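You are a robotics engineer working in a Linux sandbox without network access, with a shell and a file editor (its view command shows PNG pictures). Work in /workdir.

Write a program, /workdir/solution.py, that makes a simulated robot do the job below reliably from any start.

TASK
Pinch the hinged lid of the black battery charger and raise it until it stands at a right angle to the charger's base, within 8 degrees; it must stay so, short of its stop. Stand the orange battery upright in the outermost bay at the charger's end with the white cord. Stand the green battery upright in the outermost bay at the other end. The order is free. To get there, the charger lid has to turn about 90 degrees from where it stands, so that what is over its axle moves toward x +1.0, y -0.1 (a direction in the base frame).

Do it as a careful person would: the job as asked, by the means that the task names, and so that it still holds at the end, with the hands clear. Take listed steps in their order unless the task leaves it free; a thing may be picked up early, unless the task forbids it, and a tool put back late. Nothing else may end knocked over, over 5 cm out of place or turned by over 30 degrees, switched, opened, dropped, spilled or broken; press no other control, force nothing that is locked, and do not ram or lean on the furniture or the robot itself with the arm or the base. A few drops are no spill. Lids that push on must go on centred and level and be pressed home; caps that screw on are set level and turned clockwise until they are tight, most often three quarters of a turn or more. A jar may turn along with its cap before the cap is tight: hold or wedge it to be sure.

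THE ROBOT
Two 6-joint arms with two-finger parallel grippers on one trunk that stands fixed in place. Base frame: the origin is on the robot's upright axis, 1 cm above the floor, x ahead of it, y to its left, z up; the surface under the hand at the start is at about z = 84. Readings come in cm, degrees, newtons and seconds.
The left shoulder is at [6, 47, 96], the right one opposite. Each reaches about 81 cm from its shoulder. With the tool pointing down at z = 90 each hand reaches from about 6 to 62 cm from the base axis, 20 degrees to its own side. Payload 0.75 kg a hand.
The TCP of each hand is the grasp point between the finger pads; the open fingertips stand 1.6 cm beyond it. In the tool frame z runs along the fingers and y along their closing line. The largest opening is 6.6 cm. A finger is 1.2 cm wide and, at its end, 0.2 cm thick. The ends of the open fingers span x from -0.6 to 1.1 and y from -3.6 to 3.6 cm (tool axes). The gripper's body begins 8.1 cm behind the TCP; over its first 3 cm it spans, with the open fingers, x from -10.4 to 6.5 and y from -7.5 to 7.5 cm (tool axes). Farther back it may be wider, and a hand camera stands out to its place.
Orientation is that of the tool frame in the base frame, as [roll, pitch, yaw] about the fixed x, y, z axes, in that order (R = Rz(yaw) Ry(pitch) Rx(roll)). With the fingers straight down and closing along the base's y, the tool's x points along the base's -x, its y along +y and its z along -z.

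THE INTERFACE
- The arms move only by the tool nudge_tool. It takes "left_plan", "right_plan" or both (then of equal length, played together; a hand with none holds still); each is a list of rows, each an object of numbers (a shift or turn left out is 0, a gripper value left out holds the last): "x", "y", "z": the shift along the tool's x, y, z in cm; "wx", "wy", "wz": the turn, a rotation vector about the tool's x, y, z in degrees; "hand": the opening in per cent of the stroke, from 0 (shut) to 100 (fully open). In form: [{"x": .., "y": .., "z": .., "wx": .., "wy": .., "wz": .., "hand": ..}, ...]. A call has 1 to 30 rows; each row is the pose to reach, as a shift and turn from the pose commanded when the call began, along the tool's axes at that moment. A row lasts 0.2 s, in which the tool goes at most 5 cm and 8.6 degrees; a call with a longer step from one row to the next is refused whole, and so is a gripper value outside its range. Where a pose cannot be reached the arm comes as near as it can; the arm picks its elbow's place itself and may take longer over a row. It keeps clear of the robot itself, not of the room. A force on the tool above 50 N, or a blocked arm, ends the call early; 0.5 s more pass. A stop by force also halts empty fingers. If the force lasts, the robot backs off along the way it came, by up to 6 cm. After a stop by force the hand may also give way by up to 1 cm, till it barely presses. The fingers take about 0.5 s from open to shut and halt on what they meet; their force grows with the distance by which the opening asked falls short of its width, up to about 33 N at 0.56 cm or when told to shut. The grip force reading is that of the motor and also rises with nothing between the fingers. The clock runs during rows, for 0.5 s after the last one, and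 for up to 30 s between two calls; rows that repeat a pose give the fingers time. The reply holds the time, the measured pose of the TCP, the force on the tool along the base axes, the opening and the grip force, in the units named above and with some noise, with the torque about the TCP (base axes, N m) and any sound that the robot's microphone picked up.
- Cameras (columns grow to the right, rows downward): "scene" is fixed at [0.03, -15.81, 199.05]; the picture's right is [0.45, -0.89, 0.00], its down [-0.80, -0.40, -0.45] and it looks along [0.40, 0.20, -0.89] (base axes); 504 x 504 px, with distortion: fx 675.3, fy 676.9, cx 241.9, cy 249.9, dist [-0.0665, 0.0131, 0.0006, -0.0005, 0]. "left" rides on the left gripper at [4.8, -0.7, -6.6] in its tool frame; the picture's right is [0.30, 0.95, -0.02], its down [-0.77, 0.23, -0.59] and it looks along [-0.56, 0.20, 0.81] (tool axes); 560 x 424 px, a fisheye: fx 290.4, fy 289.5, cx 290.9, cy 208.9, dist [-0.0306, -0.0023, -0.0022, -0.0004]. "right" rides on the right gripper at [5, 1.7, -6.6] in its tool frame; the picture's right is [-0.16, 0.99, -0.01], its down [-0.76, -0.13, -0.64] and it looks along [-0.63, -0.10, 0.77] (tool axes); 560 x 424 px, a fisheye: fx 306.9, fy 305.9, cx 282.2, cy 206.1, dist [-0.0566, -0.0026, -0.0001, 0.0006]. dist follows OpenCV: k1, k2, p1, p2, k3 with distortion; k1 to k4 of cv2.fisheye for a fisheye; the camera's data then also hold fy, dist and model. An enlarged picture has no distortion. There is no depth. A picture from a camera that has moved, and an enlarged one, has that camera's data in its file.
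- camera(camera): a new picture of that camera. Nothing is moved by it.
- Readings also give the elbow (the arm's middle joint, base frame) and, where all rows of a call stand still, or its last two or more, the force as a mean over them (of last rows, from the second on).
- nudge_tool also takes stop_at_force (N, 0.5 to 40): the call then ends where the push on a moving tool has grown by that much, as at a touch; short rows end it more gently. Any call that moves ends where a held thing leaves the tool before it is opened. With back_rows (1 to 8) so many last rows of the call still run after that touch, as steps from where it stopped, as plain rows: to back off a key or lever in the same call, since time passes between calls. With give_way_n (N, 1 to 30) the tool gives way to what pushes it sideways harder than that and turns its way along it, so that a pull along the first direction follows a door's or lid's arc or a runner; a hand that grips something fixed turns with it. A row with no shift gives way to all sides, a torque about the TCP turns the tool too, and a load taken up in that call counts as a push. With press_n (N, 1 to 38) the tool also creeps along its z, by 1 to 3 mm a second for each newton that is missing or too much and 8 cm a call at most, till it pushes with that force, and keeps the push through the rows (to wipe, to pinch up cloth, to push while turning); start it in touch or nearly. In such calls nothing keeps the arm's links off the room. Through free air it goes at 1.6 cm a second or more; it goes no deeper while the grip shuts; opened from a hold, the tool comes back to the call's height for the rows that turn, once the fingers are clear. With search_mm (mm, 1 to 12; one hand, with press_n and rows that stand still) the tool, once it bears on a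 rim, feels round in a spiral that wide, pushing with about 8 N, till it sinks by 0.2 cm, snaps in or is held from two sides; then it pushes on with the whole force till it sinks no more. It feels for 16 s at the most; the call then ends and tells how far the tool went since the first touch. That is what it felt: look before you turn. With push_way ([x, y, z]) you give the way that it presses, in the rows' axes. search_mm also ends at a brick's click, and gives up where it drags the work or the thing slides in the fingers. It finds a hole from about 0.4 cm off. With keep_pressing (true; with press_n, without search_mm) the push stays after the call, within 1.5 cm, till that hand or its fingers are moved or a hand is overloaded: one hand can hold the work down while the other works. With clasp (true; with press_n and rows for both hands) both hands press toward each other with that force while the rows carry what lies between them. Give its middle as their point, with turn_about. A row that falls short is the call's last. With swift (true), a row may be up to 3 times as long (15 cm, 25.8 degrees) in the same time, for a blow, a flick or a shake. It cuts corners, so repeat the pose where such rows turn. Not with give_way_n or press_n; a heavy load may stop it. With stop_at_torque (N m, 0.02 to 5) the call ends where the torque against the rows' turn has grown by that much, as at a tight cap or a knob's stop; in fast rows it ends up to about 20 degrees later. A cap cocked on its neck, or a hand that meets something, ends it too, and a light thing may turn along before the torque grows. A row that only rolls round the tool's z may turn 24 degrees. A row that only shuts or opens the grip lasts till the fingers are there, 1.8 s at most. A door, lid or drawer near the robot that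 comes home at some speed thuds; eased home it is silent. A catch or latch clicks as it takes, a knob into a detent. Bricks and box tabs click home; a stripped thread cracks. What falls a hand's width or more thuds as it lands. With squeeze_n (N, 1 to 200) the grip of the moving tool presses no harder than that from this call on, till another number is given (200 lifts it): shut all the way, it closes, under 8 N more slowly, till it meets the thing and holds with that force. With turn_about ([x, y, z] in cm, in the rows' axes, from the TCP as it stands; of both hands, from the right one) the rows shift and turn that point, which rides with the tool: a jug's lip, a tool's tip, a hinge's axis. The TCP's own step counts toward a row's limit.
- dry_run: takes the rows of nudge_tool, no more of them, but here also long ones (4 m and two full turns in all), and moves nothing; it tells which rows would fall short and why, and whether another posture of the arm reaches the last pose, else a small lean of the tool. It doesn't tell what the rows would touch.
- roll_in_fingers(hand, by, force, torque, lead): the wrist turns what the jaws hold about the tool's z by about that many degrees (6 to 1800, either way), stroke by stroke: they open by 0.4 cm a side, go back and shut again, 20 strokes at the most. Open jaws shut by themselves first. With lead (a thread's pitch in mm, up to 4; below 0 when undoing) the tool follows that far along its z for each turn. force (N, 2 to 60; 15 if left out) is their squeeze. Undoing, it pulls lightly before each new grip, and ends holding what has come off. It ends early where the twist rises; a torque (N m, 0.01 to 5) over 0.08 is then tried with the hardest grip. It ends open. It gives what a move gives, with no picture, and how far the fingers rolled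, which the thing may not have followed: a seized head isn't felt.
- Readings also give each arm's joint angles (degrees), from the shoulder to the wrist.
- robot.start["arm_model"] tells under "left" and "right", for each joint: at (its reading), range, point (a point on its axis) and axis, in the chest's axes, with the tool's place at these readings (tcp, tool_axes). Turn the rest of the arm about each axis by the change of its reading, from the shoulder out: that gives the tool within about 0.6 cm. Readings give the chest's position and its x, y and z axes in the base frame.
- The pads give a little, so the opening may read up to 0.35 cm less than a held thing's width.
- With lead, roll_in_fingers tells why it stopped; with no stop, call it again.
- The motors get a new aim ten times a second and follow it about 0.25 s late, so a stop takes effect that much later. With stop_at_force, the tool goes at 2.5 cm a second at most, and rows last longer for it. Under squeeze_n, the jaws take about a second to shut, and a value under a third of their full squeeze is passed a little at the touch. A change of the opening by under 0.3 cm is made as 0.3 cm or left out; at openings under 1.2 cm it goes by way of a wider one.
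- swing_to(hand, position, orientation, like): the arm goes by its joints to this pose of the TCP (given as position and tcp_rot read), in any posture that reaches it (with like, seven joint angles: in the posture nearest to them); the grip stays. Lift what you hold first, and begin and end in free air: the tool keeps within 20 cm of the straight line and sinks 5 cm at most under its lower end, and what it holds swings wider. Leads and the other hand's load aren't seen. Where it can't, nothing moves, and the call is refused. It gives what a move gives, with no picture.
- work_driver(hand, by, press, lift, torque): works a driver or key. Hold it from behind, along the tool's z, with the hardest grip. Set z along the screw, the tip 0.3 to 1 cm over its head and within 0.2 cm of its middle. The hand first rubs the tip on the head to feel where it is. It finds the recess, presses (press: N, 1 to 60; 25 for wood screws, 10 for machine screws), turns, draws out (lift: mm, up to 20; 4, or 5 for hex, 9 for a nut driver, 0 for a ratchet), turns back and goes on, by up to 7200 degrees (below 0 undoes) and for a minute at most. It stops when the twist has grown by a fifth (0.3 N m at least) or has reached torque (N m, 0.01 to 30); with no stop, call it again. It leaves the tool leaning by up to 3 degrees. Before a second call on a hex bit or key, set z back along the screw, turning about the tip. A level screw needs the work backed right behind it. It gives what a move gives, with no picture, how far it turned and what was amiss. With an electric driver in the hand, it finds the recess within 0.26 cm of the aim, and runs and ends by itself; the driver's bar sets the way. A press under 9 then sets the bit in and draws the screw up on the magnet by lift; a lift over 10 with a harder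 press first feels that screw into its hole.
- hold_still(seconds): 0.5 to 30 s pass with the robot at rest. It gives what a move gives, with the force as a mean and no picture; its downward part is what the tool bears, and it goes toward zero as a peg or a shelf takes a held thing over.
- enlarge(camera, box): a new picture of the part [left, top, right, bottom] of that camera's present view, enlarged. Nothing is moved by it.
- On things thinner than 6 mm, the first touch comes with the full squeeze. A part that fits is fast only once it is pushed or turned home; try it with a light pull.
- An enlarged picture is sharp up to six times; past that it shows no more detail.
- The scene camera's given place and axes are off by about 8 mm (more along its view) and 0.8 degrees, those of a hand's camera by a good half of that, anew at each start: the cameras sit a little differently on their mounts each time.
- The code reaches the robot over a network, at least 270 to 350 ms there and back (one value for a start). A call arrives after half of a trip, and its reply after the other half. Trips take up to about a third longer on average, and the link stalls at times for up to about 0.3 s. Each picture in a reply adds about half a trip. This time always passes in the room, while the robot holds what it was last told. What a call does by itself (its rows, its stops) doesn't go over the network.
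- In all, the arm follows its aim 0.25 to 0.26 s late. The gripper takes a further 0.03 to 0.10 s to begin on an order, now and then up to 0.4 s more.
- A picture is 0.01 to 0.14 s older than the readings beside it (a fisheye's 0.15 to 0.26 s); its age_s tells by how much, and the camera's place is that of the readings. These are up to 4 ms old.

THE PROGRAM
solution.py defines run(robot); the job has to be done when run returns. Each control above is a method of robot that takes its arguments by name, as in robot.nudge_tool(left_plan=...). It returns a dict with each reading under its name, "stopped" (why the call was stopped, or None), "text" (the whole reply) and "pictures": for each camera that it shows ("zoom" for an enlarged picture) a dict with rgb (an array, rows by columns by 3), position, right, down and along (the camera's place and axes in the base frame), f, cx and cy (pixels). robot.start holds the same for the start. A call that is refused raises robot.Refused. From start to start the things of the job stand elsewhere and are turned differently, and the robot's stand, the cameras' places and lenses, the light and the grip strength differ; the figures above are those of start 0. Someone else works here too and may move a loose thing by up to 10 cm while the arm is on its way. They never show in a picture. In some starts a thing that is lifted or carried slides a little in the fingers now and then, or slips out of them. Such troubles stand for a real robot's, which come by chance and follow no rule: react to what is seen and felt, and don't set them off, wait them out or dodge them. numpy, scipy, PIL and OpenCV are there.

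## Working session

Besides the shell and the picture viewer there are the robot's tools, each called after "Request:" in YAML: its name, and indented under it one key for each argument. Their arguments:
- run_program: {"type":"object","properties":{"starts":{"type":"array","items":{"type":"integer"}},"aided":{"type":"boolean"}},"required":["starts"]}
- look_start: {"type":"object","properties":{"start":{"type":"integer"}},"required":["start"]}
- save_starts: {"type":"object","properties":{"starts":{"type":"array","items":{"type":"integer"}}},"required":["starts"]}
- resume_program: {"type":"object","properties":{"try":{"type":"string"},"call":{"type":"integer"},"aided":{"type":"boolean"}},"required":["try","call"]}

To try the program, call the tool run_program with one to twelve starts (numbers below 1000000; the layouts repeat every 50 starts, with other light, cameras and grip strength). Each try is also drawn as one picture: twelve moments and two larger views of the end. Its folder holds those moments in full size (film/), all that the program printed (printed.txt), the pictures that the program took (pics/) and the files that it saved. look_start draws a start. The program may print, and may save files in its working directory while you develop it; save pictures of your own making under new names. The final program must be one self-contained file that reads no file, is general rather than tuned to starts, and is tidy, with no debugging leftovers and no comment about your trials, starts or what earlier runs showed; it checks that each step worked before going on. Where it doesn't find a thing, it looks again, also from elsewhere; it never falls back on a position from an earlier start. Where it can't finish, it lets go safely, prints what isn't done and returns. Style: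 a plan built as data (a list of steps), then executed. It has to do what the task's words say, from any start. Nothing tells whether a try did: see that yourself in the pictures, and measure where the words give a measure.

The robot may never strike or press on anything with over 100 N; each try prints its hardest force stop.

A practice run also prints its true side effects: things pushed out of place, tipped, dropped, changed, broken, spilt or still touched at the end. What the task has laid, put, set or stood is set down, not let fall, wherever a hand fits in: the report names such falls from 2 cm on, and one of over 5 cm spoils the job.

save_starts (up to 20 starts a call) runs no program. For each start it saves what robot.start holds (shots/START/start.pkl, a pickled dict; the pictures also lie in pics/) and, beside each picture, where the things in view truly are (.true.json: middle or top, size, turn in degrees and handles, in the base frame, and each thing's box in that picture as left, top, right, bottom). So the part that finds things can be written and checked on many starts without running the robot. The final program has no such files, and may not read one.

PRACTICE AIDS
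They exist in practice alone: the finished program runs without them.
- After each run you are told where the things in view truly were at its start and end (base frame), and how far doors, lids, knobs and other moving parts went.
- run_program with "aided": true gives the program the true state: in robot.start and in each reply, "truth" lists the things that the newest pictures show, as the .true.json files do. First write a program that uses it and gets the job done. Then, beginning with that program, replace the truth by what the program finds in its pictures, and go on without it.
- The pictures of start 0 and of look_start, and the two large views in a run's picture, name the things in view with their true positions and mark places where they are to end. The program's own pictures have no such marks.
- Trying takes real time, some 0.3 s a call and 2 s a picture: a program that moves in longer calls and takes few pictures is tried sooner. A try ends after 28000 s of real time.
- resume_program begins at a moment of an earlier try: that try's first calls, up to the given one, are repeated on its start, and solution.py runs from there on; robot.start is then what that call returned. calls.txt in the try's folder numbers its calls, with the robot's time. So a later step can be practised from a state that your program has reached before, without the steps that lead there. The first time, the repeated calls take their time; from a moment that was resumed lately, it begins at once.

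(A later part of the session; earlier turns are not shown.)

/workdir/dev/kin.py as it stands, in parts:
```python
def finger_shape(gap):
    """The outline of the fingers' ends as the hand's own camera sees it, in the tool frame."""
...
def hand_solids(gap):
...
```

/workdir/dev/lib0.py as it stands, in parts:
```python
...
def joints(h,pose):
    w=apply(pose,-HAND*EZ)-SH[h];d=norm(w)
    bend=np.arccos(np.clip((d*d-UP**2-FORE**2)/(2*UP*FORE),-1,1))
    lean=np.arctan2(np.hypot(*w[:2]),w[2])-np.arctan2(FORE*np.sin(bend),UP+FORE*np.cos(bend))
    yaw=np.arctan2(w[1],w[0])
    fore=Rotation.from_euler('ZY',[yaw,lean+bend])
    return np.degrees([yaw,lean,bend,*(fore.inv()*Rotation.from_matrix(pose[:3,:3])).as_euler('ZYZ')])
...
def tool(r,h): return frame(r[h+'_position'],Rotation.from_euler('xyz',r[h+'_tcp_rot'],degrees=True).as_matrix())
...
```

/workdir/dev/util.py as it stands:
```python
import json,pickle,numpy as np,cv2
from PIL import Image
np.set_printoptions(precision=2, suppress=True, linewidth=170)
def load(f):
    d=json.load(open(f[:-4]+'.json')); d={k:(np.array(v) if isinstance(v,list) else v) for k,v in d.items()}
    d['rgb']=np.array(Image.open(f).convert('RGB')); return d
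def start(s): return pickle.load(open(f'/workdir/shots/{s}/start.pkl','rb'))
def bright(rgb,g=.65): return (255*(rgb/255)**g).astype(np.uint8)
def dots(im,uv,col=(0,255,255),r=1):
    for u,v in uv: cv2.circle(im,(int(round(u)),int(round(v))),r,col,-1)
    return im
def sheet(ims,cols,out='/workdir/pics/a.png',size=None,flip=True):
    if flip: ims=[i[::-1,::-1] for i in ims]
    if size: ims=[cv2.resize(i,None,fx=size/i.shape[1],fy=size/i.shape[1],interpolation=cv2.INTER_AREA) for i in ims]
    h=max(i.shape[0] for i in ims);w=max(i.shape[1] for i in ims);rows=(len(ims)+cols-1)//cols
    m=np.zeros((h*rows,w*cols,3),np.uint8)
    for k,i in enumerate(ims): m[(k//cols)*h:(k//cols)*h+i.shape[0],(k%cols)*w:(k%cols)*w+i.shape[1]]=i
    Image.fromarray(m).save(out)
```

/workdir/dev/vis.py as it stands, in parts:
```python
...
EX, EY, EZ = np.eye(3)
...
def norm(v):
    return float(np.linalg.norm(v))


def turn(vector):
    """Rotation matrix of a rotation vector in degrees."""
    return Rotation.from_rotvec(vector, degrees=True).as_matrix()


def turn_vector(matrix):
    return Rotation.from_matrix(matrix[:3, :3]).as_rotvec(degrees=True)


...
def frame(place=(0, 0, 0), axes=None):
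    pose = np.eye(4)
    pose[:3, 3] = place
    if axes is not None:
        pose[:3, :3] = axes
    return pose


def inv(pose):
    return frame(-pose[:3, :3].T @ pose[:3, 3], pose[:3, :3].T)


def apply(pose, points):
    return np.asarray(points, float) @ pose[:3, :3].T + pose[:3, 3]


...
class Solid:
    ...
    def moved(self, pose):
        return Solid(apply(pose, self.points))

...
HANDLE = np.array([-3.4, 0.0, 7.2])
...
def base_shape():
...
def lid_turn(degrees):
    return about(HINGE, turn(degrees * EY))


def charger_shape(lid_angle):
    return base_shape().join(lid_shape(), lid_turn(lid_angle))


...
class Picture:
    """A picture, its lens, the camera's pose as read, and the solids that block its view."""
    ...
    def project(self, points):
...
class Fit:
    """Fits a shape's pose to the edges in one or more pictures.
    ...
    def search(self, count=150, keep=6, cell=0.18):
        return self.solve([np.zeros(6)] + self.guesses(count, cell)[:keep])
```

View /workdir/pics/a.png

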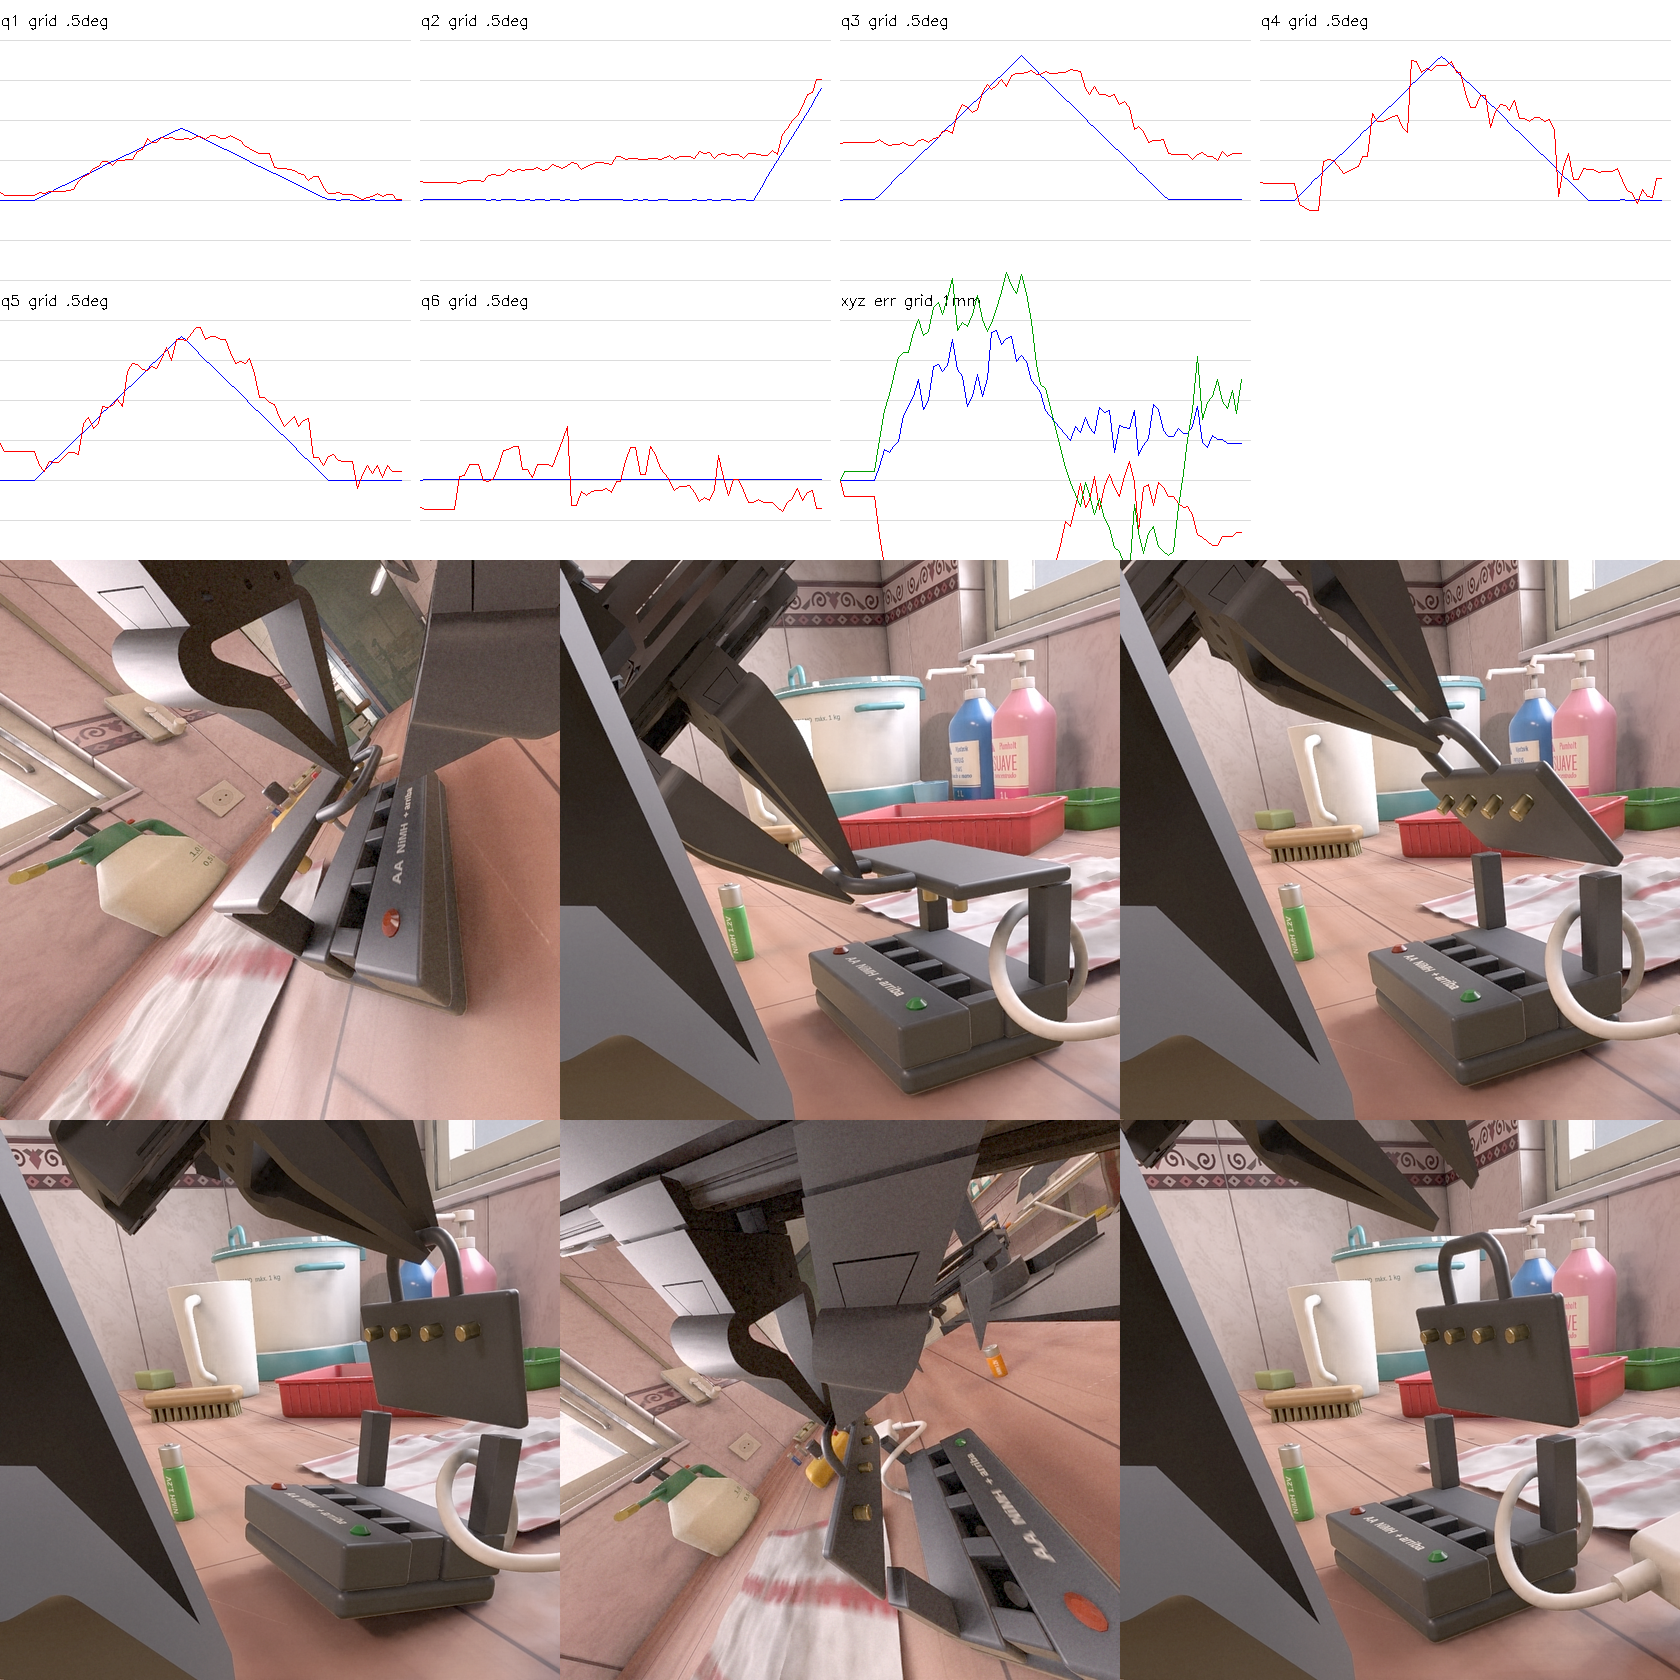

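```bash
cd /workdir && cat > dev/an5.py <<'E'
import sys; sys.path.insert(0,'dev')
from lib0 import *
from util import *
L=pickle.load(open('runs/006_start9/log.pkl','rb'));n=0
for e in L:
    if e[0]=='end':break
    if e[0]=='move':
        n+=1;h=e[1]
        if 24<n<34 or n>72: print(joints(h,e[2]),joints(h,tool(e[3],h)),np.delete(e[3]['left_joint angles'],2),e[3]['left_position'])
E
python3 dev/an5.py
```

```text
[-39.24  19.06  92.5   -7.66  41.29  16.42] [-39.25  19.46  92.56  -7.69  41.27  16.61] [ 39.3   8.2 103.8   7.6  41.3 -16.5] [41.3, 15.88, 95.87]
[-39.21  19.06  92.56  -7.6   41.35  16.42] [-39.26  19.42  92.67  -7.7   41.19  16.62] [ 39.3   8.2 103.8   7.6  41.3 -16.6] [41.27, 15.9, 95.84]
[-39.18  19.06  92.62  -7.54  41.41  16.42] [-39.25  19.44  92.64  -7.68  41.62  16.61] [ 39.3   8.2 103.8   7.6  41.7 -16.6] [41.18, 15.97, 95.78]
[-39.15  19.06  92.68  -7.48  41.47  16.42] [-39.24  19.5   92.57  -7.64  41.73  16.59] [ 39.2   8.3 103.8   7.6  41.7 -16.7] [41.19, 15.98, 95.76]
[-39.12  19.06  92.74  -7.42  41.53  16.42] [-39.15  19.47  92.61  -7.62  41.72  16.75] [ 39.1   8.3 103.8   7.7  41.7 -16.8] [41.23, 16.05, 95.76]
[-39.09  19.06  92.8   -7.36  41.59  16.42] [-39.11  19.45  92.82  -7.78  41.65  16.91] [ 39.1   8.3 104.    7.7  41.7 -16.9] [41.16, 16.1, 95.65]
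[-39.06  19.06  92.86  -7.3   41.65  16.42] [-38.98  19.48  92.92  -7.84  41.64  17.09] [ 39.    8.3 104.1   7.8  41.7 -17. ] [41.19, 16.2, 95.57]
[-39.03  19.06  92.92  -7.24  41.71  16.42] [-39.04  19.53  92.86  -6.94  41.69  16.1 ] [ 39.    8.3 104.1   7.   41.7 -16.2] [41.29, 16.32, 95.54]
[-39.    19.06  92.98  -7.18  41.77  16.42] [-39.03  19.51  92.9   -6.94  41.66  16.11] [ 39.    8.3 104.1   7.   41.7 -16.2] [41.28, 16.33, 95.53]
[-39.75  19.46  91.48  -8.68  40.27  16.42] [-39.68  19.68  91.99  -8.32  40.51  16.14] [ 39.7   8.4 103.2   8.3  40.5 -16.1] [41.4, 15.19, 96.2]
[-39.75  19.56  91.48  -8.68  40.27  16.42] [-39.72  19.63  92.05  -8.28  40.17  16.08] [ 39.7   8.4 103.2   8.3  40.3 -16.1] [41.45, 15.14, 96.25]
[-39.75  19.66  91.48  -8.68  40.27  16.42] [-39.74  19.87  92.07  -8.44  40.34  16.02] [ 39.7   8.7 103.2   8.5  40.5 -16.1] [41.36, 15.13, 96.01]
[-39.75  19.76  91.48  -8.68  40.27  16.42] [-39.72  19.95  92.01  -8.56  40.45  16.14] [ 39.7   8.7 103.2   8.5  40.5 -16.1] [41.35, 15.12, 95.97]
[-39.75  19.86  91.48  -8.68  40.27  16.42] [-39.71  20.05  92.02  -8.59  40.35  16.19] [ 39.7   8.8 103.2   8.6  40.5 -16.2] [41.38, 15.11, 95.9]
[-39.75  19.96  91.48  -8.68  40.27  16.42] [-39.67  20.12  91.98  -8.73  40.45  16.32] [ 39.7   8.9 103.2   8.6  40.5 -16.2] [41.37, 15.11, 95.86]
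[-39.75  20.06  91.48  -8.68  40.27  16.42] [-39.71  20.23  92.08  -8.55  40.3   16.17] [ 39.7   9.  103.2   8.5  40.5 -16.2] [41.37, 15.13, 95.72]
[-39.75  20.16  91.48  -8.68  40.27  16.42] [-39.69  20.38  92.01  -8.64  40.45  16.27] [ 39.7   9.1 103.2   8.5  40.5 -16.2] [41.36, 15.13, 95.62]
[-39.75  20.26  91.48  -8.68  40.27  16.42] [-39.69  20.41  92.06  -8.65  40.38  16.28] [ 39.7   9.2 103.2   8.5  40.4 -16.2] [41.36, 15.13, 95.58]
[-39.75  20.36  91.48  -8.68  40.27  16.42] [-39.74  20.56  92.06  -8.41  40.37  16.06] [ 39.7   9.3 103.2   8.5  40.4 -16.2] [41.36, 15.14, 95.44]
[-39.75  20.46  91.48  -8.68  40.27  16.42] [-39.74  20.56  92.06  -8.41  40.37  16.06] [ 39.7   9.3 103.2   8.4  40.4 -16.1] [41.36, 15.14, 95.44]
```

```bash
cd /workdir && python3 - <<'E'
s=open('dev/kin.py').read()
open('dev/hand.py','w').write(s[:s.index("SH={")])
E
cat > dev/arm.py <<'E'

# ---------------------------------------------------------------- arms

class Trouble(Exception):
    """A step did not go as expected."""


def attitude(yaw, pitch):
    """Tool axes with a level closing line, the fingers pitched up from straight down toward yaw."""
    return turn(yaw * EZ) @ turn((180 - pitch) * EY)


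def raised(pose, height):
    return frame(height * EZ) @ pose


class Arm:
    """One arm with its camera.

    Poses are true ones as far as known: bias leads from the tool's pose as read to the true one.
    lag is how far each joint rests from its command after moving in its + and its - direction.
    """

    STROKE = 6.6
    LAG = np.array([[-0.25, 0.1, 0.0, -0.1, -0.1, -0.2], [0.25, 2.3, 0.75, 0.1, 0.25, 0.2]])
    LAG_RANGE = np.array([0.5, 1.5, 1.0, 1.0, 1.0, 1.0])

    def __init__(self, robot, name, readings):
        self.robot, self.name, self.readings = robot, name, readings
        model = robot.start["arm_model"][name]
        chain = np.array([model["point"][1], model["point"][3], model["point"][5], model["tcp"]])
        self.shoulder = chain[0] + robot.start["chest position"]
        self.upper, self.fore, self.hand = np.linalg.norm(np.diff(chain, axis=0), axis=1)
        self.side = np.sign(self.shoulder[1])
        self.home = frame((27, 32 * self.side, 107), attitude(-25 * self.side, 0))
        self.lens = Picture(robot.start["pictures"][name])
        self.aim = self.read_pose
        self.mount = inv(self.aim) @ self.lens.pose
        self.bias = np.eye(4)
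        self.lag = self.LAG.copy()

    @property
    def read_pose(self):
        axes = Rotation.from_euler("xyz", self.readings[self.name + "_tcp_rot"], degrees=True)
        return frame(self.readings[self.name + "_position"], axes.as_matrix())

    @property
    def pose(self):
        return self.read_pose @ self.bias

    @property
    def gap(self):
        return self.readings[self.name + "_finger_gap"]

    def joints(self, pose):
        wrist = apply(pose, -self.hand * EZ) - self.shoulder
        bend = np.arccos(np.clip((wrist @ wrist - self.upper ** 2 - self.fore ** 2)
                                 / (2 * self.upper * self.fore), -1, 1))
        lean = np.arctan2(norm(wrist[:2]), wrist[2]) - np.arctan2(
            self.fore * np.sin(bend), self.upper + self.fore * np.cos(bend))
        waist = np.arctan2(wrist[1], wrist[0])
        fore = Rotation.from_euler("ZY", [waist, lean + bend]).as_matrix()
        m = fore.T @ pose[:3, :3]
        return np.degrees([waist, lean, bend, np.arctan2(m[1, 2], m[0, 2]),
                           np.arccos(np.clip(m[2, 2], -1, 1)), np.arctan2(m[2, 1], -m[2, 0])])

    def pose_of(self, joints):
        upper = turn(joints[0] * EZ) @ turn(joints[1] * EY)
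        fore = upper @ turn(joints[2] * EY)
        tool = fore @ Rotation.from_euler("ZYZ", joints[3:], degrees=True).as_matrix()
        return frame(self.shoulder + self.upper * upper[:, 2] + self.fore * fore[:, 2]
                     + self.hand * tool[:, 2], tool)

    def bearing(self, point):
        way = point - self.shoulder
        return float(np.degrees(np.arctan2(way[1], way[0])))

    def note(self, reply, aim):
        self.readings.update(reply)
        self.aim = self.read_pose if reply["stopped"] else aim
        if reply["stopped"]:
            raise Trouble(f"the {self.name} arm was stopped: {reply['stopped']}")

    def send(self, aims, gap=None, **options):
        for first in range(0, len(aims), 30):
            batch, rows = aims[first:first + 30], []
            for aim in batch:
                step = inv(self.aim) @ aim
                rows.append(dict(zip(("x", "y", "z", "wx", "wy", "wz"),
                                     map(float, [*step[:3, 3], *turn_vector(step)]))))
                if gap is not None:
                    rows[-1]["hand"] = min(100.0, 100 * gap / self.STROKE)
            self.note(self.robot.nudge_tool(**{self.name + "_plan": rows}, **options), batch[-1])

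    def follow(self, poses, gap=None, learn=0.7):
        """Goes through the poses, leading each joint by its lag, and learns from where it ends."""
        last = self.joints(self.read_pose)
        lag, way, aims = last - self.joints(self.aim), np.zeros(6), []
        for pose in poses:
            wanted = self.joints(pose @ inv(self.bias))
            moves = np.abs(wanted - last) > [0.02, 0.08, 0.04, 0.08, 0.05, 0.2]
            way = np.where(moves, np.sign(wanted - last), way)
            last = np.where(moves, wanted, last)
            lag = np.where(way > 0, self.lag[0], np.where(way < 0, self.lag[1], lag))
            aims += between(aims[-1] if aims else self.aim, self.pose_of(last - lag), 4.8, 8.3)
        self.send(aims, gap)
        miss = self.joints(self.read_pose) - last
        self.lag += learn * miss * np.array([way > 0, way < 0])
        self.lag = np.clip(self.lag, self.LAG - self.LAG_RANGE, self.LAG + self.LAG_RANGE)

    def move(self, goal, step=3.0, gap=None, learn=0.7):
        """A straight move that eases into its end."""
        *poses, _ = [self.pose] + between(self.pose, goal, step, 2.3 * step)
        self.follow(poses[1:] + between(poses[-1], goal, step / 3, step), gap, learn)

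    def settle(self, goal, within=0.12, tries=4):
        for _ in range(tries):
            if norm((goal - self.pose)[:3, 3]) < within:
                break
            self.move(goal, 1.0)

    def grip(self, gap, squeeze=200):
        self.send([self.aim] * 3, gap, squeeze_n=squeeze)

    def swing_home(self):
        angles = Rotation.from_matrix(self.home[:3, :3]).as_euler("xyz", degrees=True)
        self.note(self.robot.swing_to(hand=self.name, position=self.home[:3, 3].tolist(),
                                      orientation=angles.tolist()), self.home)

    def look(self, point=None, radius=None):
        """The hand camera's whole view, or an enlarged one of the surroundings of a point."""
        if point is None:
            picture = Picture(self.robot.camera(camera=self.name)["pictures"][self.name])
        else:
            picture = enlarged(self.robot, self.name, self.lens,
                               apply(inv(self.pose @ self.mount), point), radius)
        picture.pose = self.pose @ self.mount
        picture.blockers = [(solid.moved(inv(self.mount)), 0.08)
                            for solid in hand_solids(self.gap)[:4]]
        return picture


def between(start, end, step, degrees):
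    """Evenly spaced poses after start, up to and including end."""
    shift, spin = (end - start)[:3, 3], turn_vector(inv(start) @ end)
    count = int(max(norm(shift) / step, norm(spin) / degrees)) + 1
    return [frame(start[:3, 3] + shift * part, start[:3, :3] @ turn(spin * part))
            for part in np.arange(1, count + 1) / count]


def enlarged(robot, camera, lens, point, radius):
    half = np.clip(np.arctan(radius / norm(point)) * lens.focal[0], 42, lens.size.min() / 2 - 1)
    middle = np.clip(lens.project(point), half, lens.size - half)
    box = [int(value) for value in (*(middle - half), *(middle + half))]
    return Picture(robot.enlarge(camera=camera, box=box)["pictures"]["zoom"])
E
cat > dev/e5.py <<'E'
import pickle
np.set_printoptions(precision=2, suppress=True, linewidth=160)
LOG=[]
def truth_charger(r):
    T={t['name']:t for t in r['truth']};ch=T['battery charger']
    return frame([*ch['centre'][:2],ch['foot_top_z'][0]],turn((ch['yaw']+90)*EZ))
def tstate(r):
    T={t['name']:t for t in r['truth']}
    return T.get('charger lid',{}).get('now'),*[T.get('battery charger',{}).get(k) for k in('centre','yaw','tilt')]
def keep(tag,pic,*a):
    LOG.append((tag,dict(rgb=pic.rgb,position=pic.pose[:3,3],right=pic.pose[:3,0],down=pic.pose[:3,1],along=pic.pose[:3,2],f=pic.focal[0],fy=pic.focal[1],cx=pic.centre[0],cy=pic.centre[1],model=pic.lens,dist=pic.dist,blockers=[(s.points,m) for s,m in pic.blockers]),*a))
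def sight(a,C,lid,spread=(1,1,1,3,3,3)):
    pic=a.look(apply(C,[0,0,4]),10)
    c,sup=Fit(charger_shape(lid) if lid is not None else base_shape(),[(pic,inv(pic.pose)@C)],spread,[0,0,3]).search()
    keep('ch',pic,C,lid)
    if sup<.5:print(a.name,'sight',c[:3,3],turn_vector(c),round(sup,2))
    a.bias=inv(a.read_pose)@C@inv(C@c)@a.pose
def run(robot):
    C=truth_charger(robot.start);rd=dict(robot.start)
    A=[Arm(robot,h,rd) for h in('left','right')]
    for a in A:
        a.swing_home();pic=a.look();keep('home',pic);pic.blockers=[]
        c,sup=Fit(finger_shape(a.gap),[(pic,inv(a.mount))],[.5,.5,.5,.4,.4,.4],[0,0,0]).search(30,8,.1)
        a.mount=inv(c)@a.mount
        if sup<.8:print('calib',sup)
    keep('scene',Picture(robot.camera(camera='scene')['pictures']['scene']),robot.start['truth'])
    for b in [t for t in robot.start['truth'] if t['name']=='rechargeable battery']:
        p=np.array(b['centre']);a=A[0] if p[1]>C[1,3] else A[1]
        g=frame(p+2*EZ,attitude(a.bearing(p),32))@frame([0,0,-6]);a.move(g);keep('bat',a.look(p,5),p);a.move(a.home)
    a=A[0] if C[1,3]>0 else A[1]
    R=turn(attitude(0,42)[:,0]*20*a.side)@attitude(0,42)@turn(90*EZ*a.side)
    def at(back,ang=0): return C@frame(apply(lid_turn(ang),HANDLE),R)@frame([-.3,0,-.8-back])
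    a.move(at(6),gap=4);print((a.pose-at(6))[:3,3]);sight(a,C,0)
    a.move(at(2.5),1.5,gap=2.8);print((a.pose-at(2.5))[:3,3]);sight(a,C,0,(.3,.3,.3,1,1,1))
    a.move(at(0),.8);print((a.pose-at(0))[:3,3]);a.settle(at(0))
    a.grip(0,2);print(a.gap,rd[a.name+'_gripper_force'],tstate(rd))
    for a0,a1 in[(0,15),(15,45),(45,70),(70,90)]:
        a.follow([at(0,x) for x in np.arange(a0+2.5,a1+.1,2.5)],learn=.5)
        print(a1,(a.pose-at(0,a1))[:3,3],a.gap,tstate(rd))
    a.grip(2);print(tstate(rd),a.lag.ravel())
    a.move(at(3,90),.6);a.move(at(8,90));print(tstate(rd))
    pickle.dump(LOG,open('log.pkl','wb'))
E
cat dev/vis.py dev/hand.py dev/arm.py dev/e5.py > solution.py; python3 - <<'E'
import json,numpy as np
np.set_printoptions(precision=1,suppress=True,linewidth=150)
for s in [0,8,10,15,17,20,22,39]:
    th={t['name']:t for c in ['scene','left','right'] for t in json.load(open(f'/workdir/shots/{s}/pics/000_{c}.true.json'))['things']}
    ch=th['battery charger'];a=np.radians(ch['yaw']+90);R=np.array([[np.cos(a),-np.sin(a),0],[np.sin(a),np.cos(a),0],[0,0,1]]);o=np.r_[ch['centre'][:2],ch['foot_top_z'][0]]
    print(s,((np.array(th['battery charger cord']['corners'])-o)@R).ravel(),(th['battery charger plug']['centre']-o)@R)
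E
```

```text
0 [  6.5  -2.9   2.3   3.8  -0.    1.2  -0.4  -7.8   3.6   2.9 -10.    3.2] [  6.  -10.    2.2]
8 [ 6.6 -3.   2.2  3.9  0.   1.2 -0.6 -8.   5.3  2.1 -9.8  4.1] [ 4.5 -9.9  2. ]
10 [ 6.5 -3.   2.2  3.8 -0.   1.2 -1.2 -7.1  4.2  1.5 -9.3  3.6] [ 4.2 -9.9  2.1]
15 [  6.6  -2.9   2.3   3.9   0.    1.3  -0.3  -7.7   3.6   2.9 -10.    3.2] [  5.9 -10.    2.2]
17 [ 6.6 -2.9  2.2  3.8  0.   1.2 -0.7 -7.4  5.1  2.1 -9.2  4. ] [ 4.5 -9.3  2. ]
20 [ 6.4 -3.2  2.2  3.8 -0.   1.2 -2.6 -5.8  4.8 -1.  -8.9  4.1] [  0.9 -10.6   2.2]
22 [ 6.5 -2.8  2.3  3.8  0.   1.2  0.5 -7.7  1.1  4.  -9.4  1.6] [ 7.1 -8.8  2.1]
39 [ 6.4 -2.9  2.3  3.8  0.1  1.2  0.  -7.7  2.2  3.5 -9.5  2.3] [ 6.6 -9.1  2.1]
```

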